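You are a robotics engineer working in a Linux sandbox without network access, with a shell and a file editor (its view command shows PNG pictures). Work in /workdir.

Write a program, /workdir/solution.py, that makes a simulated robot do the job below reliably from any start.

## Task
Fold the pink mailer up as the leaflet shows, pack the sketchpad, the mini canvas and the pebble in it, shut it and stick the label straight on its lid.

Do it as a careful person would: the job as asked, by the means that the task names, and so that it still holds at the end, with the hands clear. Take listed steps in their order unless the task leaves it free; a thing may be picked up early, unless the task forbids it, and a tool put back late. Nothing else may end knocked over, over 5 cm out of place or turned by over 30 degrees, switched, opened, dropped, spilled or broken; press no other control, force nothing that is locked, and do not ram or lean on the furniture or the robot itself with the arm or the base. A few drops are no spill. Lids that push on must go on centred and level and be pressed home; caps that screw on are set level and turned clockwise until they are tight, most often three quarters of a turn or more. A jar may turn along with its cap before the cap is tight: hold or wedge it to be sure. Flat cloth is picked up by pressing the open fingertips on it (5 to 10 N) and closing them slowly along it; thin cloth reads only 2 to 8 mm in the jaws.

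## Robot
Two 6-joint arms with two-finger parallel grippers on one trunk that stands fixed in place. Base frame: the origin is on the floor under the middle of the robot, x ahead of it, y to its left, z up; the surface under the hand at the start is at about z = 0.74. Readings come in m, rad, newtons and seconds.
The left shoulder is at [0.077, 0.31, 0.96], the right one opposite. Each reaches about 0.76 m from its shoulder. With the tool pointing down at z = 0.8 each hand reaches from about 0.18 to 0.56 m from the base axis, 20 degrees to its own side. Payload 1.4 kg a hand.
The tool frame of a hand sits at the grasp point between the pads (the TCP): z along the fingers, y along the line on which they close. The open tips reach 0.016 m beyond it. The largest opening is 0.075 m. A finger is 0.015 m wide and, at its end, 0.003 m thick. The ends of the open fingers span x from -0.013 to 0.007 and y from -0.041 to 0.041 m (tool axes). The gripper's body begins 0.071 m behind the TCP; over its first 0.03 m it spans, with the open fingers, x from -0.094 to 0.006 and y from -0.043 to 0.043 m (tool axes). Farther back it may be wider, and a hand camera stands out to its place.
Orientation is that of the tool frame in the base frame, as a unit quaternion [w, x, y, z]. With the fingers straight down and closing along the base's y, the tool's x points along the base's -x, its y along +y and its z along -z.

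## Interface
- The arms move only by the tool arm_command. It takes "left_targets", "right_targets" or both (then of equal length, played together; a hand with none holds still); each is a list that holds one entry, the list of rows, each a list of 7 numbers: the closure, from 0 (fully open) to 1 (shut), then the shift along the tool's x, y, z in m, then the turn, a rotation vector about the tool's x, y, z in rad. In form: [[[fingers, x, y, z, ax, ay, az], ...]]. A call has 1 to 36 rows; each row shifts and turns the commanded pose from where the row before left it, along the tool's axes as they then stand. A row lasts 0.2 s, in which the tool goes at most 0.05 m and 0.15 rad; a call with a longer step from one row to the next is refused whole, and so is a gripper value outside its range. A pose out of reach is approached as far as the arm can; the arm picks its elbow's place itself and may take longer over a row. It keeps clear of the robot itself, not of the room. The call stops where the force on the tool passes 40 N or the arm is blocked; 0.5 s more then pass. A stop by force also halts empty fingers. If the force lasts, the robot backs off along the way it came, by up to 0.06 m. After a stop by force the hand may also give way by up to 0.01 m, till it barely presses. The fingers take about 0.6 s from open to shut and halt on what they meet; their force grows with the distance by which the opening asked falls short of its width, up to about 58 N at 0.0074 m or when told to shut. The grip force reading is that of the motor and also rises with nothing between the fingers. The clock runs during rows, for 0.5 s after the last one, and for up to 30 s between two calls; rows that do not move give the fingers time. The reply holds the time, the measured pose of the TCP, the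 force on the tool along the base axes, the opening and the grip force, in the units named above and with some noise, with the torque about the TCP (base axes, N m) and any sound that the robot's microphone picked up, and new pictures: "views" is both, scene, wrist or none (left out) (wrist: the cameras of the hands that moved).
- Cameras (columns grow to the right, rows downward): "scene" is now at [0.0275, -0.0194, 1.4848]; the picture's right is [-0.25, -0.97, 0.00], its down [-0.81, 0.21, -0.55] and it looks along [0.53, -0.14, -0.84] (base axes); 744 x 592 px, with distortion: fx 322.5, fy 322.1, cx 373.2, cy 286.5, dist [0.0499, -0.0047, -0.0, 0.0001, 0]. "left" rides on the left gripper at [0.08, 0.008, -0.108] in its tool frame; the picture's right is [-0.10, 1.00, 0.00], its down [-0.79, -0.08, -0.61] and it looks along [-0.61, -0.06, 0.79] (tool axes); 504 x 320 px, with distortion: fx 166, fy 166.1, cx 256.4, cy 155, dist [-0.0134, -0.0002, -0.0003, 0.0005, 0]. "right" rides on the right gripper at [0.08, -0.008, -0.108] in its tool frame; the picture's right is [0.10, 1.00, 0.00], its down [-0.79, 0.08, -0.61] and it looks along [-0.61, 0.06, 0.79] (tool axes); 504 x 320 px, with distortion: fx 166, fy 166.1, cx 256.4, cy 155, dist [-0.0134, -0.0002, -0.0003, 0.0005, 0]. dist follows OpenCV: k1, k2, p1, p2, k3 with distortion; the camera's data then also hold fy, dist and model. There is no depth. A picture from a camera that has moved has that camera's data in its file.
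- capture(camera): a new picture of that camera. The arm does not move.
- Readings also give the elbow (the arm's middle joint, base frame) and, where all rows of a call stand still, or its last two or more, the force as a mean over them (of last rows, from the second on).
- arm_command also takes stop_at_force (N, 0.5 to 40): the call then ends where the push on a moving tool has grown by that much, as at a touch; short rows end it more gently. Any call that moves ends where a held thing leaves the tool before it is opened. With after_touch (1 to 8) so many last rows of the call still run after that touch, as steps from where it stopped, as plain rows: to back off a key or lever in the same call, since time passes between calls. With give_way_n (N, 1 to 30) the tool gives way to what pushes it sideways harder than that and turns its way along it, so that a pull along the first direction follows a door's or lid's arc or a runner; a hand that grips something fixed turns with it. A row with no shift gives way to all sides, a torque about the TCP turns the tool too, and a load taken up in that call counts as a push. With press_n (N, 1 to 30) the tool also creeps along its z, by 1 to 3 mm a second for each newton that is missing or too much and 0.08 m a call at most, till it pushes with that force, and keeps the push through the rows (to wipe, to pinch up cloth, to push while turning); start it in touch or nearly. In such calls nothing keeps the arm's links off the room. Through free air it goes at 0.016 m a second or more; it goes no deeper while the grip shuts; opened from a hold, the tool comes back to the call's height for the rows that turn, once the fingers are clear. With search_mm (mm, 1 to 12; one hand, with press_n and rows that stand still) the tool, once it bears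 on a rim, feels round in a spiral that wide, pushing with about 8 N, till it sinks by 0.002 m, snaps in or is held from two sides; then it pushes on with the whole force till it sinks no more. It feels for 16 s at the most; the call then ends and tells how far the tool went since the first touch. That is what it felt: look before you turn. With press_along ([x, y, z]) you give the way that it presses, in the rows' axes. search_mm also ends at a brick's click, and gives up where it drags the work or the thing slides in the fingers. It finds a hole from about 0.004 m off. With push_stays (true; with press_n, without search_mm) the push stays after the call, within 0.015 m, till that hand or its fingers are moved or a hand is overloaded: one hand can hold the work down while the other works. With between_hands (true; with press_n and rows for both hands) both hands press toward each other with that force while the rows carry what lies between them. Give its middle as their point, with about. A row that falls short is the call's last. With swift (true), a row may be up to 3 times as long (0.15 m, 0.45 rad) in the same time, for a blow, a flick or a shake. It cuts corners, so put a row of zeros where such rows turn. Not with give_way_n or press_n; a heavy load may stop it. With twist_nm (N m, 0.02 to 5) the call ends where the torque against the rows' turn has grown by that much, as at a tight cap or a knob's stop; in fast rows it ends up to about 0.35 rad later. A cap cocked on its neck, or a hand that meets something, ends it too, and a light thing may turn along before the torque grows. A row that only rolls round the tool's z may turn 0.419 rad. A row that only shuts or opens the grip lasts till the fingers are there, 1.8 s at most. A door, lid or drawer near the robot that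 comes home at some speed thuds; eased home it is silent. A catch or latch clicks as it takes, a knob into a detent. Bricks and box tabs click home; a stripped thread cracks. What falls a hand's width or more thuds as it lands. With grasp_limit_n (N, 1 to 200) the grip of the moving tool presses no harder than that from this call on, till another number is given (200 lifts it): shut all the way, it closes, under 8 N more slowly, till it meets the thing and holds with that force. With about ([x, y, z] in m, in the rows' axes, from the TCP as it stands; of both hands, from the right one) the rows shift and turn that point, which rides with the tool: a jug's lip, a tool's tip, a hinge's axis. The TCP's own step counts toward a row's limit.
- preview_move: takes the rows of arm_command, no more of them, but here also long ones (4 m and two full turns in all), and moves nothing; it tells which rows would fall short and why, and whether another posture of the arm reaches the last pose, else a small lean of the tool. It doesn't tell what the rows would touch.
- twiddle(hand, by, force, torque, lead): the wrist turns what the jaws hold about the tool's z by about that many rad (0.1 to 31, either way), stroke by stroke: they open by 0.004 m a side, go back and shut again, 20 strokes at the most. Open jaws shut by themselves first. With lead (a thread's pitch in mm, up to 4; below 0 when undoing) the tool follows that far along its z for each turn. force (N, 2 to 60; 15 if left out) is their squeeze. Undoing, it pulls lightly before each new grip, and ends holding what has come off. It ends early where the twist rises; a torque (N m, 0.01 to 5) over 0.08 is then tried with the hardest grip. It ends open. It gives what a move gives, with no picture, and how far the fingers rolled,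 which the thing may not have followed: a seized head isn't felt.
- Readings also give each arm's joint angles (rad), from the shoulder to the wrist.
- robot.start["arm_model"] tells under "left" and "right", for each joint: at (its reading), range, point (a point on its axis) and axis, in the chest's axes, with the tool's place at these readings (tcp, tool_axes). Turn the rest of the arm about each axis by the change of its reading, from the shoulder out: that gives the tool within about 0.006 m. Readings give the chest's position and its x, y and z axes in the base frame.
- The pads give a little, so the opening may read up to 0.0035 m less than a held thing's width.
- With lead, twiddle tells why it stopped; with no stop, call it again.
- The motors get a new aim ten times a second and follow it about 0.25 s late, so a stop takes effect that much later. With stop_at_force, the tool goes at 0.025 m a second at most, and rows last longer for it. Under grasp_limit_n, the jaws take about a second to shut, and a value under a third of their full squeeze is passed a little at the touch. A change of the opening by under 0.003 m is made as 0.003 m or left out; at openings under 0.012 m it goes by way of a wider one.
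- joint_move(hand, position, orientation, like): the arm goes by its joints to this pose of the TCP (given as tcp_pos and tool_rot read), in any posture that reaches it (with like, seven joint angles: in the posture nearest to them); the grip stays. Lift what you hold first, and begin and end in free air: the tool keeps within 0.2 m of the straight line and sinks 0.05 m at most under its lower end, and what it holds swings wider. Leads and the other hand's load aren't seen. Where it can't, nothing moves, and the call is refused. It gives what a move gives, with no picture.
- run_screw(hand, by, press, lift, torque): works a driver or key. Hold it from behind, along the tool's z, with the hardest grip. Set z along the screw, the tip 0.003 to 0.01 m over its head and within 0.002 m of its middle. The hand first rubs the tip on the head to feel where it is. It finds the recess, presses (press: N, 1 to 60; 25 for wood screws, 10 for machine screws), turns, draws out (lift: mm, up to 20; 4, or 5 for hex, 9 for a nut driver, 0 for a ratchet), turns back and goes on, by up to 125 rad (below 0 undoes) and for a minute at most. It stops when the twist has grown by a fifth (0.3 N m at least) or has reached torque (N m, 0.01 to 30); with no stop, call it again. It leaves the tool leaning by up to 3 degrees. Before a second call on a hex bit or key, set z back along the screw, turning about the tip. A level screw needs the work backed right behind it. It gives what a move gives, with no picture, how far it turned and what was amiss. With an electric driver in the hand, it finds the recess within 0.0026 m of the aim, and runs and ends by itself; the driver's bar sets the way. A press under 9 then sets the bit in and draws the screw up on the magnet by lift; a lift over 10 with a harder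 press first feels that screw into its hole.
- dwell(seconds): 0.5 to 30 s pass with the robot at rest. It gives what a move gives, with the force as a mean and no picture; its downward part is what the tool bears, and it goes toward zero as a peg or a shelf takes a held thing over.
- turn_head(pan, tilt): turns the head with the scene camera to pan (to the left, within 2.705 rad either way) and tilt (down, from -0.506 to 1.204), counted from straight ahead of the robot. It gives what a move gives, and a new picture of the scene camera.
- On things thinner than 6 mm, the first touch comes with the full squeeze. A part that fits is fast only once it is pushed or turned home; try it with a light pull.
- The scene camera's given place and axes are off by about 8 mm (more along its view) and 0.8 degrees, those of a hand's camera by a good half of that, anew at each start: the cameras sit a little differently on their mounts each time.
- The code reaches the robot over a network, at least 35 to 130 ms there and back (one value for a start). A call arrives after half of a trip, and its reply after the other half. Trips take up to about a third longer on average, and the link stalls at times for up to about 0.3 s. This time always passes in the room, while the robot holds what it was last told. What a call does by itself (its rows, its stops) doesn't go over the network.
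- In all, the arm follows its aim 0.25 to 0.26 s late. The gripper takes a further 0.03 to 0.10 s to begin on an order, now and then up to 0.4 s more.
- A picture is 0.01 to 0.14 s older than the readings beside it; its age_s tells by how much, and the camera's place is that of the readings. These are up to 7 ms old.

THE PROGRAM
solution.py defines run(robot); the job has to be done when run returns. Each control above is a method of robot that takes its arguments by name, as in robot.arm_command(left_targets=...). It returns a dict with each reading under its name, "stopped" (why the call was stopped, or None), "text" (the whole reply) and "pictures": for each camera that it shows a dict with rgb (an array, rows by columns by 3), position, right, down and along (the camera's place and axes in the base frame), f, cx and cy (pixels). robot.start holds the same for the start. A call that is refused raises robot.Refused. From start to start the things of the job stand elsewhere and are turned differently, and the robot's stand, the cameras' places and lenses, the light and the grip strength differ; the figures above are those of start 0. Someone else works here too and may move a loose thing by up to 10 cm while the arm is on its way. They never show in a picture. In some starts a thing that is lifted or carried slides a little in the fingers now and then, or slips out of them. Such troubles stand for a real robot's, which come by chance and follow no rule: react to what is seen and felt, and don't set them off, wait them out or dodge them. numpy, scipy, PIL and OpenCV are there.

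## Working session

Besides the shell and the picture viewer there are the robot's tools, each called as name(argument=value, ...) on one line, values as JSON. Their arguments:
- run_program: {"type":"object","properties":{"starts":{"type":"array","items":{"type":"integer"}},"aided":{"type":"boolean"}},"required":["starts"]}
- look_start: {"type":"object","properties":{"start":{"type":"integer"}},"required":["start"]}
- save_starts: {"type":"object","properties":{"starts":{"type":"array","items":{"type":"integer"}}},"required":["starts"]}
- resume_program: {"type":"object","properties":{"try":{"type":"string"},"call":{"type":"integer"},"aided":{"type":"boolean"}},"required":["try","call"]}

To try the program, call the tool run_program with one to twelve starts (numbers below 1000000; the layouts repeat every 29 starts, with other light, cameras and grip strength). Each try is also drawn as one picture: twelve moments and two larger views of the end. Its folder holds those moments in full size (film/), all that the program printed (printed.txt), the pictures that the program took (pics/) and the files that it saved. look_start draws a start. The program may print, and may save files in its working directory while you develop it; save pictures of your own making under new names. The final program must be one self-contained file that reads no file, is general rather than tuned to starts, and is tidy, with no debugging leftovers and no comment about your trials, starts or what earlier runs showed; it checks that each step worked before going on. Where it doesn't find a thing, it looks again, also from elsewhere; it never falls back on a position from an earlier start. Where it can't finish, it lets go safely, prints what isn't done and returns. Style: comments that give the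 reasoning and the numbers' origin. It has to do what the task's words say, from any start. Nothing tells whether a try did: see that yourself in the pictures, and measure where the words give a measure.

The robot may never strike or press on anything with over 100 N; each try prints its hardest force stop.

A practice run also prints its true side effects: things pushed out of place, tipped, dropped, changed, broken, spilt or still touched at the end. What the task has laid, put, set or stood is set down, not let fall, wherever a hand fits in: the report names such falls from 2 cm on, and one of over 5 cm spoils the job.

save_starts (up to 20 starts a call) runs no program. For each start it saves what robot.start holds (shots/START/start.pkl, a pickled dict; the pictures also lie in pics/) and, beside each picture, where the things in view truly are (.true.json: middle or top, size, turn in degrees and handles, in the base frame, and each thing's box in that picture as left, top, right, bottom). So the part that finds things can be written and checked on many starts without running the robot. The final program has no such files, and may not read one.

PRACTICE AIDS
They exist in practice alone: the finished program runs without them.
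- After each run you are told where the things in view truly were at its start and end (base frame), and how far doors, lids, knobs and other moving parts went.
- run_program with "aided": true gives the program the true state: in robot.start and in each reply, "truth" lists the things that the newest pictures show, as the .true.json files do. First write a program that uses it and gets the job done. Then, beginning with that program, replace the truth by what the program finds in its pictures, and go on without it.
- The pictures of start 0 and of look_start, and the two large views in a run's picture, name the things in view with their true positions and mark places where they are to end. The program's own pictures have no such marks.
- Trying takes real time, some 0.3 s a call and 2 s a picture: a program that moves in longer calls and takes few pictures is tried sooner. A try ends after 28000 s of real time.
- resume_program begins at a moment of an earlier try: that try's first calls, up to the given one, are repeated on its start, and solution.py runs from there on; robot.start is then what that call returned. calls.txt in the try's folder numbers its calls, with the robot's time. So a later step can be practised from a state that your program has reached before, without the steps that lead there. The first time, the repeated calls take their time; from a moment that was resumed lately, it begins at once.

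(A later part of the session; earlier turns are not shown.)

```bash
cd /workdir; cat src/motion.py
```

```text
# --------------------------------------------------------------------------------------------------------- waypoints

class Trouble(Exception):
    """A step can't be done, or hasn't gone as it should."""


OPEN = .075
HARD = 200                                   # the grasp limit that lifts the limit
TIP = np.array([.001, 0, .016])              # between the fingers' ends, in the tool's frame
FRONT = (0, -1, 0)


def downward(force):
    return 0, 0, -force


class Way:
    """A waypoint: the pose of the hand's point `at`, the opening asked of the jaws and the force wanted there."""

    def __init__(self, tip, at, grip, push=(0, 0, 0), speed=.2, turn=.65, wait=0):
        self.tip, self.at, self.grip, self.push = tip, np.asarray(at, float), grip, np.asarray(push, float)
        self.speed, self.turn, self.wait = speed, turn, wait

    @property
    def tcp(self):
        return self.tip @ pose(p=-self.at)


def way_to(tcp, grip, **pace):
    return Way(tcp @ pose(p=TIP), TIP, grip, **pace)


def way(frame, tip, camera, lean=(0, 0), finger=None, gap=OPEN, grip=None, push=(0, 0, 0), back=0, **pace):
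    """The waypoint for fingers that point down at tip, with everything given in the frame's axes.

    The camera is on the side that `camera` names and the hand leans by so many degrees towards X and Y. tip is the end
    of the finger on the side that `finger` names, or else the middle between the two, `back` up from their ends. The
    jaws are `gap` apart, though they may be told to go to `grip`.
    """
    R = rot([0, math.radians(lean[0]), 0]) @ rot([-math.radians(lean[1]), 0, 0]) @ axes(-UP, camera)
    side = 0 if finger is None else np.sign(R[:, 1] @ finger)
    return Way(frame @ pose(R, tip), TIP + [0, side * gap / 2, -back], gap if grip is None else grip,
               frame[:3, :3] @ np.asarray(push, float), **pace)


def pair(frame, a, b, camera, lean, share=0, grip=None, push=(0, 0, 0), **pace):
    """The waypoint with one fingertip at a and the other at b; the push acts at that share of the way from a to b."""
    a, b = np.asarray(a, float), np.asarray(b, float)
    gap, line = length(b - a), unit(b - a)
    z = cross(line, camera)
    R = axes(-np.sign(z[2]) * z, cross(z, line))
    R = R @ rot([0, -math.radians(np.dot(lean, unit(R[:2, 0]))), 0])
    return Way(frame @ pose(R, a + share * (b - a)), TIP + [0, (share - .5) * gap * np.sign(R[:, 1] @ line), 0],
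               gap if grip is None else grip, frame[:3, :3] @ np.asarray(push, float), **pace)


# ----------------------------------------------------------------------------------------------------------- one arm

# The joints are springs with friction: their stiffness (N m / rad) and how far (rad) each trails a slow command. A force
# is made by commanding as far beyond the touch as the springs need for it, which the noisy force reading can't upset.
STIFFNESS = np.array([80., 80., 80., 10., 10., 10.])
DEAD_BAND = np.array([.004, .011, .009, .005, .007, .006])

# The joints' readings are off by some degrees, most at the wrist. Pictures show that the hand's place is nevertheless read
# truly, to 1 mm, where it points down at this spot (for the left arm), so the error is reckoned from there.
HOME = np.array([.345, .3, .8])

# Balls that stand for the arm: three on the forearm, one on a motor that juts from the wrist, two on the wrist, and these
# in the tool's frame for the gripper, its camera and its fingers. Against the trunk's shelf they have radii of their own.
HAND_BALLS = np.array([[-.044, 0, -.125], [-.044, 0, -.085], [.08, 0, -.108], [-.022, 0, -.04], [-.003, 0, 0]])
RADII = np.array([.06, .05, .04, .034, .063, .047, .047, .05, .025, .03, .006])
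APART = RADII + [0, 0, 0, 0, -.006, .008, .012, .012, 0, 0, 0]      # the controller keeps the hands' bodies farther apart
SHELF, SHELF_RADII = np.array([[-1, -.461, 0], [.201, .461, .86]]), np.array([.063, .047, .047, .009, -.002, .018, -.01])
# The corners of the gripper's body and of the camera, which reach the table first when the hand leans.
CORNERS = np.array(list(itertools.product((-.094, .006), (-.043, .043), (-.071, -.101)))
                   + list(itertools.product((.06, .1), (-.025, .025), (-.09, -.125))))


def hand_gap(tcp, opening, points):
    """How far the nearest of the points is from the fingers, the gripper's body and the camera, or a little less.

    A finger is straight on the camera's side, slopes at 45 degrees on the other, and thickens outwards.
    """
    P = (points - tcp[:3, 3]) @ tcp[:3, :3]
    P = P[(P * P).sum(axis=1) < .25 ** 2]
    x, y, up = P[:, 0], abs(P[:, 1]), TIP[2] - P[:, 2]
    beyond = y - opening / 2
    finger = np.max([x - .0065, (-.004 - up - x) / 1.41, -up, up - .087, -beyond,
                     beyond - np.interp(up, (0, .02, .045), (.003, .006, .015))], axis=0)
    body = np.max([x - .006, -.094 - x, y - .045, .087 - up, up - .19], axis=0)
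    camera = np.max([-x, x - .1, y - .025, .106 - up, up - .141], axis=0)
    return np.min([finger, body, camera], initial=.1)


def ball_gap(centres, radii, points):
    return (np.sqrt(cdist(centres, points, 'sqeuclidean').min(axis=1, initial=1)) - radii).min()


class Arm:
    """One arm. Poses are where the hand really is, as far as pictures have shown; only `told` is in the motors' terms."""

    def __init__(self, side, start):
        self.side, self.s = side, 1 if side == 'right' else -1
        self.offsets, self.shift, self.rest = np.zeros(6), np.zeros(3), np.eye(4)
        self.home = joints(self.s, pose(axes(-UP, (-1, 0, 0)), HOME * [1, -self.s, 1]))
        self.read(start)
        self.rebase(self.opening)
        self.mount, self.mount_errors = inv(self.told) @ View(start['pictures'][side]).pose, []
        self.hold, self.let_go = None, None  # how it holds the mailer, and how to let go of it
        self.load, self.put_back = 0, None   # the radius of what it carries, and how to be rid of that

    def read(self, reply):
        self.q = np.delete(reply[self.side + '_joint angles'], 2)
        self.opening = reply[self.side + '_opening']

    def pose_at(self, q):
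        return pose(p=self.shift) @ linkage(self.s, q + self.offsets).tool @ self.rest

    def solve(self, tcp):
        return joints(self.s, pose(p=-self.shift) @ tcp @ inv(self.rest)) - self.offsets

    def sensitivity(self):
        """How the hand shifts and turns with each joint's offset."""
        here, home = (jacobian(links, links.tool[:3, 3]) for links in (linkage(self.s, q + self.offsets) for q in (self.q, self.home)))
        return np.vstack([here[:3] - home[:3], here[3:]])

    @property
    def tcp(self):
        return self.pose_at(self.q)

    @property
    def lag(self):
        """From the last waypoint to where its point of the hand has come to rest."""
        return apply(self.tcp, self.aim.at) - self.aim.tip[:3, 3]

    def rebase(self, grip):
        """Goes on from where the hand stands, as the controller does after a stop, give or take some millimetres."""
        self.told, self.grip, self.exact = linkage(self.s, self.q).tool, grip, False
        self.aim, self.q_aim, self.lead = way_to(self.tcp, grip), self.q, np.zeros(6)

    def correct(self, change):
        """Takes in what a picture has told: six offsets of the joints, then a shift and a turn of the hand."""
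        self.offsets, self.rest = self.offsets + change[:6], self.rest @ nudge(change[6:])
        self.shift = (linkage(self.s, self.home).tool - linkage(self.s, self.home + self.offsets).tool)[:3, 3]
        self.aim.tip = self.pose_at(self.q_aim) @ pose(p=self.aim.at)

    def balls(self, q):
        tool, (_, _, elbow, wrist, centre, _), hinges = linkage(self.s, q)
        return np.vstack([elbow, (2 * elbow + wrist) / 3, (elbow + 2 * wrist) / 3, centre - .058 * self.s * hinges[4], wrist, centre,
                          apply(tool, HAND_BALLS)])

    def give(self, q, at, push):
        """How far the joints yield when the hand's point `at` pushes with that force, and which share of it they can make.

        The controller may take the arm for blocked once its command is some 0.11 m or 0.32 rad ahead.
        """
        if not push.any():
            return 0, 1
        links = linkage(self.s, q + self.offsets)
        J = jacobian(links, apply(links.tool, at))
        change = push @ J[:3] / STIFFNESS
        share = 1 / max(1, length(J[:3] @ change) / .097, length(J[3:] @ change) / .275)
        return share * change, share

    def plan(self, ways):
        """Cuts the waypoints up into rows. Returns these, as (opening, pose to tell), and the state after them."""
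        rows, q, told, A, grip = [], self.q_aim, self.told, self.aim, self.aim.grip
        lead = np.clip(self.lead + 2 * (q - self.q), -DEAD_BAND, DEAD_BAND)
        for B in ways:
            count = max(min(steps(T, B.tip, .2 * B.speed, .2 * B.turn) for T in (A.tip, A.tcp @ pose(p=B.at))),
                        math.ceil(abs(B.grip - A.grip) / .03), math.ceil(length(B.push - A.push) / 8))
            # The touch may come late, and at over 0.045 m/s it would be a knock. So a push sets in slowly.
            touch = B.push.any() and not A.push.any()
            if touch:
                count = max(count, math.ceil(1 + length(B.push) / 4 + (B.tip - A.tip)[:3, 3] @ unit(B.push) / .009))
            for u in np.arange(1, count + 1) / count:
                at, before = A.at + u * (B.at - A.at), q
                q = self.solve(between(A.tip, B.tip, u) @ pose(p=-at))
                lead = np.clip(lead + 3 * (q - before), -DEAD_BAND, DEAD_BAND)
                beyond = q + lead + self.give(q, at, A.push + u ** (1 + .7 * touch) * (B.push - A.push))[0]
                goal = linkage(self.s, np.clip(beyond, RANGES[:, 0] + .01, RANGES[:, 1] - .01)).tool
                # The jaws don't make changes of under 3 mm truly, so small ones are saved up.
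                wanted = A.grip + u * (B.grip - A.grip)
                if u == 1 or min(abs(wanted - grip), abs(wanted - B.grip)) >= .004:
                    grip = wanted
                parts = steps(told, goal, .048, .145)
                rows += [(grip, between(told, goal, (k + 1) / parts)) for k in range(parts)]
                told = goal
            rows += rows[-1:] * B.wait
            A = B
        return rows, (A, q, lead)

    def row(self, grip, goal):
        step = inv(self.told) @ goal
        self.grip, self.told = grip, goal
        return [float(np.clip(1 - grip / OPEN, 0, 1)), *step[:3, 3].tolist(), *rotvec(step[:3, :3]).tolist()]

    def resume(self, rows):
        """The rest of a move that was stopped, led in from where the hand has been left."""
        (grip, goal), self.told, self.exact = rows[0], linkage(self.s, self.q).tool, False
        count = steps(self.told, goal, .03, .12)
        return [(grip, between(self.told, goal, (k + 1) / count)) for k in range(count)] + rows[1:]


# ----------------------------------------------------------------------------------------------------------- the rig

class Rig:
    """The robot and what is known of its surroundings. It carries moves out or, while rehearsing, only weighs them."""

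    def __init__(self, robot):
        self.robot, self.heard, self.labelled = robot, '', False
        self.arms = self.left, self.right = Arm('left', robot.start), Arm('right', robot.start)
        self.box, self.desk = Mailer((.45, -.15, -90)), Desk()      # somewhere ahead, till it has been found
        self.doubt, self.head_error = np.diag(DOUBT ** 2), np.eye(4)
        self.rehearsing, self.ease, self.floor, self.slack, self.why = False, 1, 0, 0, ''

    def other(self, arm):
        return self.left if arm is self.right else self.right

    def call(self, control, **arguments):
        try:
            reply = getattr(self.robot, control)(**arguments)
        except self.robot.Refused as refusal:
            for arm in self.arms:
                arm.rebase(arm.grip)
            raise Trouble(f'refused: {refusal}') from None
        self.heard += ''.join(re.findall(r'heard:.*', reply['text']))
        for arm in self.arms:
            if arm.side + '_opening' in reply:
                arm.read(reply)
        return reply

    # Rehearsing

    def need(self, room, least, plenty, why):
        """Notes how much room a rehearsed move has for something: an ease of 0 at the least, of 1 where it has plenty."""
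        ease = (room - least) / (plenty - least) + self.slack
        if self.rehearsing and ease < self.ease:
            self.ease, self.why = ease, why
            if ease <= self.floor:
                raise Trouble('no room: ' + why)

    def ease_of(self, step, *arguments, floor=0):
        """Goes through a step without moving. Returns its least ease, or 0 as soon as that is no more than floor."""
        saved = [(part, dict(vars(part))) for part in (self, self.box, self.desk, *self.arms)]
        self.rehearsing, self.ease, self.floor = True, 1, floor
        try:
            step(self, *arguments)
            return self.ease
        except Trouble:
            return 0
        finally:
            why = self.why
            for part, state in saved:
                vars(part).update(state)
            self.why = why

    def choose(self, step, options, costs=None):
        """The arguments for which the step has most ease; a cost of 1 halves that. Without costs, earlier ones are cheaper."""
        options = list(options)
        weights = .5 ** (np.linspace(0, 1, len(options)) if costs is None else np.asarray(costs))
        least, most = (self.floor, self.ease) if self.rehearsing else (0, 1)
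        best, merit = None, 0
        for k in np.argsort(-weights, kind='stable'):
            if merit >= most * weights[k]:
                break
            ease = self.ease_of(step, *options[k], floor=max(least, merit / weights[k]))
            if ease > 0:
                best, merit = options[k], min(ease, most) * weights[k]
        if best is None and not (self.rehearsing or self.slack):
            # Rather than give up, it uses up the safety margins.
            self.slack = .35
            try:
                return self.choose(step, options, costs)
            finally:
                self.slack = 0
        if best is None:
            raise Trouble(f'no room to {step.__name__.replace("_", " ")}: {self.why}')
        trace_choice(self, step, best)  #dev
        return best

    def do(self, step, options, costs=None):
        return step(self, *self.choose(step, options, costs))

    def trunk_gap(self, balls):
        outside = np.maximum(0, np.maximum(SHELF[0] - balls[4:], balls[4:] - SHELF[1]))
        return (np.linalg.norm(outside, axis=1) - SHELF_RADII).min()

    def arms_gap(self, arm, balls):
        # The controller keeps the commanded poses apart too, and that of a hand that pushes lies well beyond it.
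        other = self.other(arm)
        postures = [other.q_aim] + [other.q_aim + other.give(other.q_aim, other.aim.at, other.aim.push)[0]] * bool(other.aim.push.any())
        return min((cdist(balls, other.balls(q)) - APART[:, None] - APART).min() for q in postures)

    def weigh(self, arm, w):
        """Rehearses one waypoint. The hand's way round the card is part of each step; the forearm's is checked here."""
        tcp = w.tcp
        q = arm.solve(tcp)
        change, share = arm.give(q, w.at, w.push)
        beyond = q + change
        self.need(share, .48, .66, 'the push is too weak')
        # A nearly straight elbow and a wrist near its singular poses follow their commands badly.
        self.need((UPPER_ARM + FOREARM) * (1 - math.cos((min(q[2], beyond[2]) - STRAIGHT_ELBOW) / 2)), .003, .025, 'out of reach')
        self.need(min((np.minimum(q, beyond) - RANGES[:, 0]).min(), (RANGES[:, 1] - np.maximum(q, beyond)).min()), .04, .16, 'a joint ends')
        self.need(min(q[4], math.pi - q[4]), .25, .4, 'the wrist is singular')
        balls = arm.balls(beyond)
        self.need(self.trunk_gap(balls), .008, .025, 'the trunk')
        self.need(self.arms_gap(arm, balls), .003, .022, 'the other arm')
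        self.need(apply(tcp, CORNERS)[:, 2].min() - TABLE, .005, .013, 'the table')
        things, balls = self.desk.points, arm.balls(q + arm.offsets) + arm.shift
        gap = max(w.grip, 2 * abs(w.at[1]))
        self.need(min(hand_gap(tcp, gap, things), ball_gap(balls[:6], RADII[:6], things)), -.002, .018, 'other things')
        self.need(ball_gap(balls[1:5], RADII[1:5] - .015, self.box.points()), 0, .015, 'the mailer')
        arm.q_aim, arm.aim = q, w

    # Moving

    def move(self, arm, *ways, squeeze=None):
        """Takes a hand through waypoints, in straight lines. squeeze is the grasp limit from now on."""
        if self.rehearsing:
            for w in ways:
                self.weigh(arm, w)
            return
        rows, state = arm.plan(ways)
        queues = {arm: rows}
        while queues:
            count = min(36, max(map(len, queues.values())))
            arguments = {'grasp_limit_n': squeeze} if squeeze and len(queues) == 1 else {}
            for a, rows in queues.items():
                arguments[a.side + '_targets'] = [[a.row(*row) for row in (rows + rows[-1:] * count)[:count]]]
            reply = self.call('arm_command', **arguments)
            slip = re.search(r'row (\d+).*left the tool', reply['stopped'] or '')
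            if slip and not arm.load:
                # Card that slides from between the pads ends a call as a lost grip does, and both hands stop pushing.
                queues = {a: a.resume(queues.get(a, [])[int(slip[1]):] or [(a.grip, a.told)]) for a in self.arms}
            elif reply['stopped'] or 'out of reach' in reply['text']:
                for a in self.arms if reply['stopped'] else queues:
                    a.rebase(a.grip)
                trace(self, arm, reply)  #dev
                raise Trouble(reply['stopped'] or 'out of reach')
            else:
                queues = {a: rows[count:] for a, rows in queues.items() if rows[count:]}
        arm.aim, arm.q_aim, arm.lead = state
        trace(self, arm, reply)  #dev

    def trimmed(self, arm, w):
        """The waypoint, moved against the error with which the hand has reached its last one."""
        if not self.rehearsing:
            w.tip[:3, 3] -= arm.lag
        return w

    def clasp(self, arm, opening, squeeze=HARD):
        """Moves the jaws alone; such a row lasts till they are there."""
        if not self.rehearsing:
            reply = self.call('arm_command', grasp_limit_n=squeeze, **{arm.side + '_targets': [[arm.row(opening, arm.told)]]})
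            trace(self, arm, reply)  #dev
        arm.aim = Way(arm.aim.tip, arm.aim.at, opening, arm.aim.push)

    def free_room(self, arm, q, opening, points):
        """The least gap between the arm and anything at all, for moves through the air."""
        tcp, balls = arm.pose_at(q), arm.balls(q)
        tip = apply(tcp, TIP)
        return min(hand_gap(tcp, opening, points), ball_gap(balls[:6], RADII[:6] - .01, points),
                   ball_gap([tip], arm.load, points) if arm.load else 1, self.trunk_gap(balls), self.arms_gap(arm, balls),
                   apply(tcp, CORNERS)[:, 2].min() - TABLE, tip[2] - opening / 2 * abs(tcp[2, 1]) - TABLE)

    def route(self, arm, goal, opening):
        """Joint angles that lead to the goal through the air: straight, or by way of higher poses at either end."""
        points = np.vstack([self.desk.points, self.box.points()])
        ends = [(arm.pose_at(q), self.free_room(arm, q, opening, points)) for q in (arm.q_aim, goal)]

        def sound(q):
            return (q > RANGES[:, 0] + .03).all() and (q < RANGES[:, 1] - .03).all() and .2 < q[4] < 2.95

        def above(q, tcp):
            shifts = [h * way_out for h in (.04, .09, .16) for way_out in (UP, -tcp[:3, 2])]
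            return [tuple(p) for p in [q] + [arm.solve(pose(p=d) @ tcp) for d in shifts] if p is q or sound(p)]

        def line(a, b, step=.035):
            # Each joint counts with its lever to the farthest part of the hand.
            return np.linspace(a, b, 2 + int(abs(np.subtract(b, a)) @ [.5, .5, .4, .25, .2, .1] / step))

        @functools.lru_cache(maxsize=None)
        def spare(a, b):
            # 3 cm are wanted, since the arm cuts corners, but near the ends no more than these have themselves.
            least = 1
            for q in line(a, b):
                p = arm.pose_at(q)[:3, 3]
                wanted = min(.03, *(gap + .3 * length(p - tcp[:3, 3]) for tcp, gap in ends)) - .004
                least = min(least, self.free_room(arm, q, opening, points) - wanted)
            return least

        # Between the two ends, the hand may also pass a pose that is drawn in and up.
        highs = [(), *((((arm.q_aim[0] + goal[0]) / 2, lift, 1.4, 1.2, 1.57, (arm.q_aim[5] + goal[5]) / 2),) for lift in (.3, 0))]
        routes = [(tuple(arm.q_aim), a, *high, b, tuple(goal))
                  for a in above(arm.q_aim, ends[0][0]) for b in above(goal, ends[1][0]) for high in highs]
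        routes.sort(key=lambda route: sum(len(line(a, b)) for a, b in zip(route, route[1:]) if a != b))
        best, most = None, -np.inf
        for route in routes:
            least = 0
            for leg in sorted(zip(route, route[1:]), key=lambda leg: len(line(*leg))):
                least = min(least, spare(*leg)) if least > most else least
            if least > most:
                best, most = route, least
            if most >= 0:
                break
        trace_route(self, arm, best, most)  #dev
        return [line(a, b, .06)[1:] for a, b in zip(best, best[1:]) if a != b]

    def travel(self, arm, w):
        if self.rehearsing:
            return self.weigh(arm, w)
        opening = arm.opening if arm.load else w.grip
        legs = self.route(arm, arm.solve(w.tcp), max(arm.opening, opening))
        ways = [way_to(arm.pose_at(q), arm.aim.grip if leg is legs[0] and len(legs) > 1 else w.grip, speed=.22, turn=.7)
                for leg in legs for q in leg]
        self.move(arm, *ways[:-1], Way(w.tip, w.at, w.grip, speed=.1, turn=.4), squeeze=None if arm.load else HARD)
        if not arm.exact:
            # Rows only add to the commanded pose. A joint move sets it outright, which settles what a stop left open.
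            x, y, z, scalar = Rotation.from_matrix(arm.told[:3, :3]).as_quat()
            self.call('joint_move', hand=arm.side, position=arm.told[:3, 3].tolist(), orientation=[scalar, x, y, z],
                      like=np.insert(arm.q_aim, 2, 0).tolist())
            arm.exact = True

    def park(self, arm):
        """Takes an arm aside, clear of the work and of the head camera's view."""
        w = way(np.eye(4), [.23, -arm.s * .49, .97], (-1, 0, 0), gap=OPEN, grip=arm.aim.grip)
        if length(arm.aim.tip[:3, 3] - w.tip[:3, 3]) > .03:
            if self.rehearsing:
                arm.q_aim, arm.aim = arm.solve(w.tcp), w
            else:
                self.travel(arm, w)

    def jump(self, arm, w):
        """Brings a hand to a waypoint through the air, after the other one has made way, unless that one is at work."""
        other = self.other(arm)
        self.release(arm)
        if not (other.let_go or other.load):
            self.park(other)
        self.travel(arm, w)

    def release(self, *arms):
        for arm in arms:
            let_go, arm.let_go, arm.hold = arm.let_go, None, None
            if let_go:
                let_go()
```

```bash
cd /workdir; cat src/sight.py
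```

```text
# ---------------------------------------------------------------------------------------------------------- pictures

PINK, GREEN = .07, -.045         # limits of View.hue, which is about 0.13 on the card and -0.09 on the table


class View:
    """A picture with its camera."""

    def __init__(self, picture):
        self.pose = pose(axes(picture['along'], picture['right']), picture['position'])
        self.focal = np.array([picture['f'], picture.get('fy', picture['f'])])
        self.centre = np.array([picture['cx'], picture['cy']])
        self.distortion = picture.get('dist', (0, 0))
        self.rgb = cv2.GaussianBlur(np.asarray(picture['rgb'], np.float32), (0, 0), .8)
        self.grey = self.rgb.mean(axis=2)
        self.magenta = self.rgb[..., 0] + self.rgb[..., 2] - 2 * self.rgb[..., 1]
        self.hue = self.magenta / (3 * self.grey + 20)

    def stretch(self, p):
        r = (p * p).sum(axis=-1, keepdims=True)
        return 1 + self.distortion[0] * r + self.distortion[1] * r * r

    def pixels(self, points):
        """Where points, given in the camera's frame, show in the picture."""
        p = np.clip(points[..., :2] / np.maximum(points[..., 2:], .01), -2.5, 2.5)
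        return self.centre + self.focal * p * self.stretch(p)

    def rays(self, uv):
        p = seen = (np.asarray(uv, float) - self.centre) / self.focal
        for _ in range(5):
            p = seen / self.stretch(p)
        return np.concatenate([p, np.ones_like(p[..., :1])], axis=-1)

    @staticmethod
    def sample(image, uv):
        uv = uv.astype(np.float32)
        return cv2.remap(image, uv[..., 0], uv[..., 1], cv2.INTER_LINEAR, borderMode=cv2.BORDER_REPLICATE)

    def holds(self, uv):
        return ((uv > 3) & (uv < np.array(self.grey.shape[::-1]) - 4)).all(axis=-1)

    def chart(self, frame, half, cell):
        """A square grid about the origin of the frame's XY plane, and where its points show in the picture."""
        grid = square_grid(half, cell)
        return grid, self.pixels(apply(inv(self.pose) @ frame, np.pad(grid, ((0, 0), (0, 0), (0, 1)))))


def square_grid(half, cell):
    line = cell * np.arange(-round(half / cell), round(half / cell) + 1)
    return np.dstack(np.meshgrid(line, line))


# ------------------------------------------------------------------------------------ laying the model on a picture

def edge_samples(step=.004):
    """Points along all cut edges: their panel, their place on the flat blank and the normal that leaves the card."""
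    panel, place, normal = [], [], []
    for i, name in enumerate(NAMES):
        slot = name == 'base'
        for chain in SLOTS if slot else PANELS[name][3]:
            chain = np.array(chain) / 1000
            for a, b in zip(chain, chain[1:]):
                n = unit([b[1] - a[1], a[0] - b[0]])
                if inside(((a + b) / 2 + .001 * n)[None], chain if slot else OUTLINES[i])[0] != slot:
                    n = -n
                for p in np.linspace(a, b, round(length(b - a) / step - .2) + 2)[1:-1]:
                    panel.append(i)
                    place.append([*p, 0])
                    normal.append([*n, 0])
    return np.array(panel), np.array(place), np.array(normal)


EDGE_PANEL, EDGE_PLACE, EDGE_NORMAL = edge_samples()

Fit = collections.namedtuple('Fit', 'change doubt hits misses')


def each(poses, points):
    return np.einsum('nij,nj->ni', poses[:, :3, :3], points) + poses[:, :3, 3]


def normals(along):
    """Unit vectors square to these directions in a picture."""
    return along[:, ::-1] * [1, -1] / (np.linalg.norm(along, axis=1, keepdims=True) + 1e-9)


def first_hit(poses, rays):
    """How far along each ray from the camera the nearest panel lies (poses in the camera's frame)."""
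    depth = np.full(len(rays), np.inf)
    for T, outline in zip(poses, OUTLINES):
        t = T[:3, 3] @ T[:3, 2] / (rays @ T[:3, 2] + 1e-12)
        P = (t[:, None] * rays - T[:3, 3]) @ T[:3, :2]
        hit = (t > .02) & (t < depth) & (P >= outline.min(axis=0)).all(axis=1) & (P <= outline.max(axis=0)).all(axis=1)
        hit[hit] = inside(P[hit], outline)
        depth[hit] = t[hit]
    return depth


def edges_in_view(view, poses):
    """The samples that should show as a border of pink: their indices, places on the near face and normals in the picture.

    Pink ends where the table lies behind an edge and, less surely, at a slot and where the card's brown cut side shows.
    Also returns which samples are of the first kind.
    """
    T = poses[EDGE_PANEL]
    sight = each(T, EDGE_PLACE)
    facing = -(T[:, :3, 2] * sight).sum(axis=1) / np.linalg.norm(sight, axis=1)
    place = EDGE_PLACE + np.sign(facing)[:, None] * [0, 0, CARD / 2]
    P = each(T, place)
    uv = view.pixels(P)
    along = view.pixels(each(T, place + .001 * np.cross(EDGE_NORMAL, UP))) - uv
    across = view.pixels(each(T, place + .001 * EDGE_NORMAL)) - uv
    normal = normals(along)
    normal *= np.sign((normal * across).sum(axis=1, keepdims=True))
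    free = first_hit(poses, P / P[:, 2:]) > P[:, 2] - .002
    outline = np.isinf(first_hit(poses, view.rays(uv + 2 * normal)))
    cut_shows = ((view.pixels(each(T, 2 * EDGE_PLACE - place)) - uv) * normal).sum(axis=1) > 1.2
    for s in (-1, 1):
        # An inner wall that is home fills the slots beside it.
        foot = apply(inv(poses[0]) @ poses[NAMES.index(('inner', s))], [s * .2252, 0, 0])
        free &= ~((EDGE_PANEL == 0) & (abs(EDGE_PLACE[:, 0] - foot[0]) < .015) & (foot[2] < .015))
    keep = np.flatnonzero((P[:, 2] > .04) & view.holds(uv) & free & (outline | cut_shows | (EDGE_PANEL == 0)) & (abs(facing) > .08))
    return keep, place[keep], normal[keep], outline[keep]


def borders(view, uv, normal, reach):
    """How far along each normal (px) the nearest place lies where pink ends; nan if there is none within reach."""
    offsets = np.arange(-reach - 2, reach + 2.5, .5)
    line = uv[:, None] + offsets[:, None] * normal[:, None]
    magenta, hue = view.sample(view.magenta, line), view.sample(view.hue, line)
    fall = magenta[:, 2:-6] - magenta[:, 6:-2]
    before, after = hue[:, :-8], np.minimum(hue[:, 6:-2], hue[:, 8:])
    peak = np.zeros_like(fall, bool)
    peak[:, 1:-1] = (fall[:, 1:-1] >= fall[:, :-2]) & (fall[:, 1:-1] > fall[:, 2:])
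    good = peak & (before > PINK) & (after < .62 * before) & (fall > 8) & view.holds(line[:, 4:-4])
    best = np.where(good, abs(offsets[4:-4]), np.inf).argmin(axis=1).clip(1, fall.shape[1] - 2)
    rows = np.arange(len(uv))
    a, b, c = (fall[rows, best + k] for k in (-1, 0, 1))
    return np.where(good[rows, best], offsets[4 + best] + .25 * (a - c) / np.minimum(a - 2 * b + c, -1e-6), np.nan)


def align(view, poses_for, sigma):
    """Finds the changes, of spread sigma, that lay the model's edges on the picture's, from coarse to fine.

    poses_for(changes) gives the panels' poses in the camera's frame.
    """
    x, count = np.zeros(len(sigma)), len(sigma)
    for reach in (28, 28, 20, 14, 9, 6, 4, 3):
        keep, place, normal, outline = edges_in_view(view, poses_for(x))
        if len(keep) < 20:
            return Fit(x, np.diag(sigma ** 2), 0, 0)

        def image(x):
            return view.pixels(each(poses_for(x)[EDGE_PANEL[keep]], place))

        uv = image(x)
        gap = borders(view, uv, normal, reach)
        seen = np.isfinite(gap)
        J = np.column_stack([100 * ((image(x + .01 * d) - uv) * normal).sum(axis=1) for d in np.diag(sigma)])[seen]
        step, scale = np.zeros(count), reach / 2
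        for _ in range(6):
            weight = 1 / (1 + ((gap[seen] - J @ step) / scale) ** 2) ** 2 / (4 * scale ** 2 + 1)
            H = J.T @ (weight[:, None] * J) + np.eye(count)
            step = np.linalg.solve(H, J.T @ (weight * gap[seen]) - x / sigma)
            scale = max(.8 * scale, .7)
        x = x + step * sigma
    hits = np.zeros(len(keep), bool)
    hits[seen] = abs(gap[seen] - J @ step) < 1.3
    # Where neither pink nor the green table lies on the card's side of an edge, an arm hides it.
    hue = view.sample(view.hue, (image(x) - 1.5 * normal)[None])[0]
    misses = (~hits & ((hue > PINK) | (hue < GREEN))) * np.where(outline, 1, .3)
    INFO[hits.sum(), misses.sum()] = image(x), hits, misses  #dev
    return Fit(x, np.linalg.inv(H) * np.outer(sigma, sigma), hits.sum(), misses.sum())


def cover(view, poses):
    """Pink pixels less green ones within the model's silhouette."""
    mask = np.zeros(view.hue.shape, np.uint8)
    for T, outline in zip(poses, OUTLINES):
        ring = view.pixels(around(outline, .02) @ T[:3, :2].T + T[:3, 3])
        cv2.fillPoly(mask, [np.round(4 * ring).astype(np.int32)], 1, shift=2)
    hue = view.hue[mask > 0]
    return (hue > PINK).sum() - (hue < GREEN).sum()


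def snap(view, picture, image, outward, spread, reaches, lead=(0, 0)):
    """Finds the changes, of that spread, that lay an outline where a picture's value falls most steeply.

    image(changes) gives the outline's pixels. The search goes along their normals, at first from `lead` beside them.
    Also returns the share of the outline that has found an edge.
    """
    x, lead = np.zeros(len(spread)), np.asarray(lead)
    for reach in reaches:
        uv, offsets = image(x), np.arange(-reach, reach + .05, .1)
        line = (uv + lead)[:, None] + offsets[:, None] * outward[:, None]
        fall = view.sample(picture, line - .7 * outward[:, None]) - view.sample(picture, line + .7 * outward[:, None])
        gap = offsets[fall.argmax(axis=1)]
        weight = (fall.max(axis=1) > 6) * view.holds(uv) / (1 + (2.5 * gap / reach) ** 2) ** 2
        J = np.column_stack([100 * ((image(x + .01 * d) - uv) * outward).sum(axis=1) for d in np.diag(spread)])
        x = x + spread * np.linalg.solve(J.T @ (weight[:, None] * J) + np.eye(len(x)), J.T @ (weight * (gap + outward @ lead)) - x / spread)
        lead = np.zeros(2)
    return x, (weight > .5).mean()


# A finger's last 20 mm as its camera sees it: x, distance from the pad's plane, z (mm), and the samples on each stretch.
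FINGER = np.array([(-20, .7, -1), (-4, .3, 14.5), (6.5, .25, 16), (6.5, 3.1, 16), (6.5, 6.8, -4)]) / 1000
FINGER_SAMPLES = (8, 5, 3, 10)


def mount_error(view, tool, opening):
    """The shift of a camera on its hand that lays the fingers' outline on its picture; None if that doesn't show well."""
    place, along = [], []
    for side in (-1, 1):
        points = FINGER * [1, side, 1] + [0, side * opening / 2, 0]
        for a, b, count in zip(points, points[1:], FINGER_SAMPLES):
            place += [a + u * (b - a) for u in (np.arange(count) + .5) / count]
            along += [side * unit(b - a)] * count
    place, along, to_camera = np.array(place), np.array(along), inv(view.pose) @ tool

    def image(shift):
        return view.pixels(apply(to_camera, place - shift))

    normal = normals(image(-.001 * along) - image(0))
    # A coarse search over shifts of the picture comes first, since the mount may be off by more than a fingertip's width.
    light, shifts = np.log(view.grey + 10), square_grid(10, .5).reshape(-1, 2)
    uv = image(0) + shifts[:, None]
    coarse = shifts[np.minimum(view.sample(light, uv + normal) - view.sample(light, uv - normal), .3).sum(axis=1).argmax()]
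    shift, share = snap(view, -view.grey, image, normal, np.full(3, .016), [2.5] * 4, coarse)
    return shift if share > .9 else None


def take_picture(G, arm, towards=None):
    """A view from a hand, or (arm None) from the head turned towards a place, with the camera where it really is.

    Also returns the pose of what carries the camera, and the camera's mount on that.
    """
    if arm is None:
        x, y = towards[:2]
        tilt = min(1.15, math.atan2(1.48 - TABLE, math.hypot(x, y)))
        view = View(G.call('turn_head', pan=math.atan2(y, x), tilt=tilt)['pictures']['scene'])
        carrier, mount = view.pose @ G.head_error, np.eye(4)
    else:
        view = View(G.call('capture', camera=arm.side)['pictures'][arm.side])
        read = view.pose @ inv(arm.mount)
        if arm.opening > .03 and len(arm.mount_errors) < 5 and not arm.load:
            error = mount_error(view, read, arm.opening)
            arm.mount_errors += [] if error is None else [error]
        carrier = read @ inv(linkage(arm.s, arm.q).tool) @ arm.tcp
        mount = pose(p=np.median(arm.mount_errors or [np.zeros(3)], axis=0)) @ arm.mount
    view.pose = carrier @ mount
    return view, carrier, mount


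def fit_mailer(box, view, carrier, mount, root, loose, guesses):
    """Fits the carrier's error and the mailer's place (together root times the first nine changes), and the angles.

    loose gives the spread of the angles that are in doubt. Of the guesses for them, the one that fits best wins.
    """
    sigma = np.r_[np.ones(9), [loose.get(name, .1 if name == 'base' else 1.5) for name in NAMES]]
    results = []
    for guess in guesses:
        angles = np.array([guess.get(name, box.angle[name]) for name in NAMES], float)
        folded = functools.lru_cache(maxsize=4)(lambda change: panel_poses(angles + change))

        def poses_for(x):
            change = root @ x[:9]
            return inv(carrier @ nudge(change) @ mount) @ on_table(*box.place + change[6:]) @ folded(tuple(x[9:]))

        fit = align(view, poses_for, sigma)
        score = fit.hits - fit.misses + cover(view, poses_for(fit.change)) / 15
        results.append((score, fit, angles + fit.change[9:]))
    return max(results, key=lambda result: result[0])[1:]


# What the pictures keep up to date, by its spread at the start: for each arm the joints' offsets and what these leave
# unexplained at the hand, the head camera's error, and the mailer's place. The hand's part wanders between pictures.
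DOUBT = np.array(([.008] * 3 + [.07, .035, .045] + [.002] * 3 + [.006] * 3) * 2 + [.008] * 3 + [.015] * 3 + [.02, .02, 5])
WANDER = np.array([.0007] * 3 + [.003] * 3)


def sight(G, arm, slide=.004, loose=None, guesses=({},), picture=None):
    """One step of a Kalman filter: a picture of the mailer corrects the robot's errors, the place and the angles.

    slide is how far the mailer may have moved since the last one. Returns whether the model could be laid on it.
    """
    if G.rehearsing:
        return True
    if FAKE: return True  #dev
    view, carrier, mount = picture or take_picture(G, arm, G.box.place)
    J, noise = np.zeros((9, len(DOUBT))), np.zeros(len(DOUBT))
    J[6:, 30:], noise[30:] = np.eye(3), (slide, slide, 400 * slide)
    if arm:
        k = 12 * G.arms.index(arm)
        J[:6, k:k + 6] = np.kron(np.eye(2), carrier[:3, :3].T) @ arm.sensitivity()
        J[:6, k + 6:k + 12], noise[k + 6:k + 12] = np.eye(6), WANDER
    else:
        J[:6, 24:30] = np.eye(6)
    G.doubt = G.doubt + np.diag(noise ** 2)
    best = None
    for widen in (0, 4):
        doubt = G.doubt + np.diag((widen * noise) ** 2)
        root = np.linalg.cholesky(J @ doubt @ J.T)
        fit, angles = fit_mailer(G.box, view, carrier, mount, root, loose or {}, guesses)
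        if best is None or fit.hits - fit.misses > best[0].hits - best[0].misses + 10:
            best = fit, angles, doubt, root
        if fit.hits > 4 * fit.misses:
            break
    fit, angles, doubt, root = best
    good = fit.hits > max(50, 2 * fit.misses)
    if good:
        gain = doubt @ J.T @ np.linalg.inv(root.T)
        change = gain @ fit.change[:9]
        G.doubt = doubt - gain @ (np.eye(9) - fit.doubt[:9, :9]) @ gain.T
        G.left.correct(change[:12])
        G.right.correct(change[12:24])
        G.head_error = G.head_error @ nudge(change[24:30])
        G.box.place = G.box.place + change[30:]
        G.box.bend(dict(zip(NAMES, angles)))
    trace_look(G, arm, view, fit, loose or {}, good, root @ fit.change[:9])  #dev
    return good


def look(G, arm, slide=.004, loose=None, guesses=({},)):
    if not sight(G, arm, slide, loose, guesses):
        raise Trouble('the mailer is not as it was thought to be')


def check(G, arm, slide=.004):
    """Looks how the last move has left the creases; a rehearsal takes it that they are as they should be."""
    box = G.box
    box.bend(box.guesses[0])
    look(G, arm, slide, box.loose, box.guesses)
    box.expect({})
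```

```bash
cd /workdir; cat src/pack.py src/shut.py
```

```text
# ----------------------------------------------------------------------------------------------------------- packing

# Where each thing goes. Two columns leave room for the fingers beside the things, and for the wings and the tuck flap
# along the walls. The farther back a thing lies, the more the hand has to pitch away from the upright lid, and the
# farther before its middle (off) it is gripped.
Berth = collections.namedtuple('Berth', 'X Y pitches off')
BERTHS = {'sketchpad': Berth(-.034, .006, (30, 36), 0), 'mini canvas': Berth(.033, .028, (35,), .008),
          'pebble': Berth(.033, -.023, (17, 25), 0)}
SQUEEZE = 15                     # holds the heaviest of them, and marks none


def at_goods(top, name, pitch, off, up, gap=0, **pace):
    """The waypoint for a grip across a thing's width, with the fingertips just clear of what it lies on."""
    return way(top, [0, -off, .0035 + .005 * sin(abs(pitch)) - KINDS[name].height + up], FRONT, (0, -pitch), gap=gap, **pace)


def symmetry(name):
    """By how many degrees a thing can be turned and offer the same grip; a round one offers one wherever it is tried."""
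    kind = KINDS[name]
    return 20 if kind.round else 90 if kind.width == kind.depth else 180


def relocate(G, arm, name):
    """Looks for a thing from the hand above it. Returns whether it still lies where it lay: someone may have moved it."""
    if G.rehearsing:
        return True
    if FAKE: return True  #dev
    view, before = take_picture(G, arm)[0], G.desk.things[name]
    top = find(view, name, before, .12)
    if top is None:
        search(G, name)
        return False
    top[2, 3] = G.desk.level(top[:3, 3]) + KINDS[name].height
    top = refine(view, KINDS[name], top)
    turn = wrap(heading_of(top) - heading_of(before), symmetry(name))
    G.desk.note(name, on_table(*top[:2, 3], heading_of(before) + turn) @ pose(p=(top[2, 3] - TABLE) * UP))
    return length(top[:3, 3] - before[:3, 3]) < .025 and abs(turn) < 12


def search(G, name):
    """Looks for a lost thing with the head camera. One that is nowhere on the table may have fallen into the box."""
    for arm in G.arms:
        G.park(arm)
    for towards in (G.desk.board[:2, 3], (.4, 0), G.box.place):
        if find_on_table(G, take_picture(G, None, towards)[0], name):
            return
    x, y, _ = G.box.place
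    G.do(overview, [(G.left, x - dx, y + dy, lean) for dy in (.03, .08) for dx in (.03, .06) for lean in (0, 20)])
    if find(take_picture(G, G.left)[0], name, G.box.frame @ pose(p=(CARD + KINDS[name].height) * UP), .07) is None:
        raise Trouble(f'the {name} is not to be seen')
    G.desk.forget(name)


def pick(G, arm, name, turn, pitch, off):
    """Picks a thing up, unless it turns out to have been moved. Returns whether it did."""
    def W(*height_and_jaws, **pace):
        return at_goods(G.desk.things[name] @ pose(spin(turn)), name, pitch, off, *height_and_jaws, **pace)

    G.jump(arm, W(.06, OPEN, wait=1))
    if not relocate(G, arm, name):
        return False
    G.desk.heed(but=(name, 'board'))
    G.need(hand_gap(W(0).tcp, OPEN, G.box.points()), .003, .02, 'the mailer')
    G.move(arm, W(.022, OPEN, speed=.08, wait=1))
    G.move(arm, G.trimmed(arm, W(0, OPEN, speed=.04)))
    G.clasp(arm, 0, SQUEEZE)
    if holds_goods(G, arm):
        arm.load, arm.put_back = .045, lambda: set_down(G, arm, W, jump=True)
        G.move(arm, W(.03, speed=.1), W(.11))
    if not holds_goods(G, arm):
        raise Trouble(f'the {name} is not in the jaws')
    return True


def holds_goods(G, arm):
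    return G.rehearsing or .04 < arm.opening < .069 or FAKE


def set_down(G, arm, W, jump=False):
    """Lowers what the hand holds till it is borne, and lets go. W makes the waypoints, from their height and the jaws' gap."""
    if jump:
        G.jump(arm, W(.075, wait=1))
    G.move(arm, G.trimmed(arm, W(.03, speed=.07, wait=1)))
    if not G.rehearsing and arm.lag[2] > .012:
        raise Trouble('the thing has caught on the way down')
    G.move(arm, G.trimmed(arm, W(0, speed=.04)), W(0, push=downward(2), wait=1))
    if not holds_goods(G, arm):
        raise Trouble('the thing has slipped from the jaws')
    gap = min(OPEN, (.052 if G.rehearsing or FAKE else arm.opening) + .009)
    G.clasp(arm, gap)
    arm.load = 0
    G.move(arm, W(.03, gap, speed=.08), W(.11, gap))


def stow(G, arm, name, pitch):
    X, Y, _, off = BERTHS[name]

    def W(*height_and_jaws, **pace):
        return at_goods(G.box.frame @ pose(p=[X, Y, CARD + KINDS[name].height]), name, pitch, off, *height_and_jaws, **pace)

    G.jump(arm, W(.095, wait=1))
    sight(G, arm, .002, {'lid': 4})
    G.move(arm, W(.075, wait=1))
    set_down(G, arm, W)
    G.desk.forget(name)
    trace_packed(G, arm, name)  #dev


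def pack(G, arm, name, turn, pitch):
    if pick(G, arm, name, turn, pitch, BERTHS[name].off):
        stow(G, arm, name, pitch)


def pack_as_it_lies(G, name):
    G.do(pack, [(G.left, name, turn, pitch) for pitch in BERTHS[name].pitches for turn in range(0, 360, symmetry(name))])


def fetch(G, name):
    """Takes a thing that offers no grip fit for its berth in any way that it can, and lays it down where it does."""
    height, others = KINDS[name].height, [cloud for key, cloud in G.desk.clouds.items() if key not in (name, 'board')]
    tree = cKDTree(np.vstack([*others, G.box.points()])[:, :2])

    def lie_there(G, top):
        rim = apply(top, [(*polar(.05, a), 0) for a in range(0, 360, 45)])
        G.need(min(map(G.desk.margin, rim)), 0, .02, "the table's edge")
        G.need(tree.query(top[:2, 3])[0] * (len(set(map(G.desk.level, rim))) == 1), .055, .075, 'other things')
        G.desk.note(name, top)
        pack_as_it_lies(G, name)

    def bring(G, turn, pitch, top):
        if pick(G, G.left, name, turn, pitch, 0):
            set_down(G, G.left, functools.partial(at_goods, top, name, pitch, 0), jump=True)
            G.desk.note(name, top)

    spots = sorted(itertools.product(np.arange(.34, .55, .03), np.arange(0, .45, .03)), key=lambda spot: math.dist(spot, (.42, .22)))
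    goal, = G.choose(lie_there, [(on_table(*spot, heading) @ pose(p=(G.desk.level((*spot, 0)) - TABLE + height) * UP),)
                                 for spot in spots for heading in (-90, -120, -60)])
    # Jaws that close askew by up to 25 degrees still pass the thing, and turn it square.
    grips = list(itertools.product(range(0, 360, symmetry(name)), (0, -12, 12, -25, 25), (20, 0, 35, 48, -20)))
    G.do(bring, [(turn + skew, pitch, goal) for turn, skew, pitch in grips], [abs(skew) / 20 + abs(pitch) / 100 for _, skew, pitch in grips])


def room_to_pack(G):
    for name in GOODS:
        G.do(stow, [(G.left, name, pitch) for pitch in BERTHS[name].pitches[:1]])


def pack_goods(G, name):
    if not G.ease_of(room_to_pack, floor=.3):
        make_room(G, (.385, -.11, -125), room_to_pack)
    if G.ease_of(pack_as_it_lies, name, floor=.15):
        pack_as_it_lies(G, name)
    else:
        fetch(G, name)


# ------------------------------------------------------------------------------------------------------------ the lid
#
# The lid stands upright on the back wall at an angle of 0, and is shut at 90.

LID_LENGTH = .1151


def on_lid(lid, along, depth=0):
    """Y and Z of the point so far along the lid from its crease and so deep on its inner side."""
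    return np.array([.059, .064]) + polar(along, 90 + lid) - polar(depth, lid)


def on_tuck(lid, tuck, r, off=0):
    """The same for the point r along the tuck flap and off its outer face."""
    return on_lid(lid, LID_LENGTH + r * cos(tuck) + off * sin(tuck), r * sin(tuck) - off * cos(tuck))


def glance(G, arm, s, loose):
    """Looks at the box from beside its lid."""
    def from_there(G, lean, Y):
        G.jump(arm, way(G.box.frame, [s * .17, Y, .15], FRONT, (s * lean, 0), gap=.05, wait=1))

    G.do(from_there, [(lean, Y) for Y in (.04, 0) for lean in (45, 30)])
    look(G, arm, .004, loose)


def fold_tuck(G, arm, s, slant, last):
    """Grips the tuck flap from its end and rolls it over; it then rests at about 48 degrees."""
    box = G.box

    def W(lid, tuck, gap=0, back=0, **pace):
        flap = box.frame @ pose(rot([math.radians(lid + tuck), 0, 0]), [s * .056, *on_tuck(lid, tuck, .02)])
        return Way(flap @ pose(axes([-s * cos(slant), 0, -sin(slant)], -UP)), TIP + back * UP, gap, **pace)

    glance(G, arm, s, {'lid': 3, ('wing', s): 4})
    lid, rest = box.angle['lid'], 48
    G.jump(arm, W(lid, 0, .05, .1))
    G.move(arm, W(lid, 0, .045, .04, wait=1))
    G.move(arm, G.trimmed(arm, W(lid, 0, .045, speed=.1)))
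    G.clasp(arm, 0)
    confirm_grip(G, arm, 'the tuck flap')
    box.expect({'lid': 4, 'tuck': 6}, {'tuck': rest})
    G.move(arm, *[W(lid - 6 * u, last * u, turn=.55) for u in np.linspace(0, 1, 7)[1:]])
    G.say('tuck', arm)  #dev
    confirm_grip(G, arm, 'the tuck flap', most=.008)
    G.move(arm, W(lid, (rest + last) / 2), W(lid, rest + 8), W(lid, rest + 8, .035), W(lid, rest + 8, .035, .1))
    box.bend({'tuck': rest})
    box.expect({})


def fold_wing(G, arm, s, lean, twist):
    """Sweeps a wing in with one finger and pinches it against the lid with the other one behind that.

    A wing has to rest at 88 to 95 degrees: with less it lands on the side wall, with more it is in the tuck flap's way.
    Only a bend to about 168 degrees leaves that much, and the jaws' gap sets this bend whatever the arm's error.
    """
    box, name = G.box, ('wing', s)

    def V(X, depth, gap, along=.064, lid=0, push=(0, 0, 0), **pace):
        # X and depth are those of the front finger's pad.
        w = way(box.frame @ pose(spin(s * twist), [s * X, *on_lid(box.angle['lid'] + lid, along, depth)]), (0, 0, 0), (-s, 0, 0),
                (s * lean, 0), FRONT, gap, **pace)
        w.push = box.frame[:3, :3] @ np.asarray(push, float)
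        return w

    def W(wing, off=.005, r=.04, force=0, up=0, **pace):
        return V(.082 + r * cos(wing) + off * sin(wing), r * sin(wing) - off * cos(wing), .062, np.interp(wing, (40, 100), (.054, .064)) + up,
                 push=force * np.array([-s * sin(wing), -cos(wing), 0]), **pace)

    G.jump(arm, W(box.angle[name], .015, .085, up=.045, wait=1))
    look(G, arm, loose={'lid': 3, name: 5})
    start = box.angle[name]
    # An unbroken crease takes up to 5.5 N and pushes the lid along before it gives. A wing that is nearly there is pinched harder.
    fresh, tight = start < 15, np.interp(start, (70, 86), (.014, .011))
    sweep = [W(a, force=np.interp(a, (0, 24, 50, 100), (2, 5.5, 4, 3.5) if fresh else (1, 2, 3, 3.5)),
               lid=fresh * np.interp(a, (0, 24, 50, 90), (2, 12, 7, 0)), speed=.07) for a in np.linspace(start, 108, 2 + round((108 - start) / 14))]
    box.expect({'lid': 4, name: 7}, {name: 90}, {name: 62}, {name: 30})
    G.move(arm, W(start, .022, .07, up=.02), W(start, .022, speed=.1), *sweep, V(.066, .042, .046, push=(-3 * s, 0, 0), wait=1),
           V(.048, .037, .038, push=(-6 * s, 0, 0), speed=.06, wait=1), V(.042, tight - .0015, tight, speed=.05, wait=2))
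    G.say('pinched', arm)  #dev
    G.move(arm, V(.05, .036, .046, speed=.08), V(.062, .064, OPEN, speed=.1), V(.1, .064, OPEN, .08), V(.14, .064, OPEN, .11, wait=1))
    check(G, arm)


def shut_lid(G, arm, X, lean):
    """One fingertip behind the lid and one on the tuck flap squeeze the two into a V and swing that down.

    The flap's end then passes inside the front wall, against which it springs and so keeps the lid shut. The V is taken
    only 24 mm from its point, since it would squirt out of a wider grip under the 8 N that break the lid's crease.
    """
    box, r = G.box, .024

    def at(p, q, share=.5, force=0, **pace):
        return pair(box.frame, [X, *p], [X, *q], (arm.s, 0, 0), (arm.s * lean, 0), share, push=downward(force), **pace)

    def over(lid, tuck, off, up=0, **pace):
        q = on_tuck(lid, tuck, r, .002) + [0, up]
        return at(q + [r * sin(tuck) + .003 + off, 0], q, **pace)

    def wedge(lid, tuck, force, **pace):
        return at(on_lid(lid, LID_LENGTH - r, -.002), on_tuck(lid, tuck, r, .002), force=force, speed=.07, turn=.45, **pace)

    def on_top(lid, slope=8, gap=.05, off=0, speed=.05, **pace):
        p = on_lid(lid, .088, -.002 - off)
        return at(p, p - polar(gap, slope), 0, speed=speed, **pace)

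    tuck = box.angle['tuck']
    G.jump(arm, over(box.angle['lid'], tuck, .025, .05, wait=1))
    look(G, arm, .006, {'lid': 3, ('wing', -1): 2, ('wing', 1): 2})
    lid, flaps = box.angle['lid'], ('tuck', ('wing', -1), ('wing', 1))
    box.expect({'lid': 5, 'tuck': 8}, {'lid': 90, **dict.fromkeys(flaps, 90)}, *[{'lid': a, 'tuck': 68} for a in (70, 45, 20, lid)])
    G.move(arm, over(lid, tuck, .025, .012), over(lid, tuck, .025, speed=.06),
           *[over(lid + more, a, off, force=force, speed=.06) for more, a, off, force in ((4, 70, .02, 3), (8, 95, .012, 5), (10, 115, .003, 6.5))],
           wedge(lid + 12, 126, 7, wait=1))
    G.say('down', arm)  #dev
    G.move(arm, wedge(20, 126, 8), wedge(30, 128, 6), wedge(42, 131, 4), wedge(54, 132, 3))
    G.say('54', arm)  #dev
    G.move(arm, wedge(62, 132, 3), wedge(72, 126, 3))
    G.say('72', arm)  #dev
    G.move(arm, on_top(74, 30, .04, force=3), on_top(78, 12, force=3), on_top(90, force=5, speed=.04), on_top(90, force=12, wait=2),
           on_top(90, off=.003), on_top(90, off=.03), on_top(90, off=.12, speed=.2, wait=1))
    check(G, arm, .008)


def tuck_in(G):
    G.do(fold_tuck, [(G.left, -1, slant, last) for last in (115, 108) for slant in (0, 10)])


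def wing_in(G, s):
    G.do(fold_wing, [(G.arms[s > 0], s, 40, twist) for twist in (12, 16, 8, 20, 4)])


def shut_box(G):
    G.do(shut_lid, [(G.right, X, lean) for X in (0, .02) for lean in (25, 32, 18)])
```

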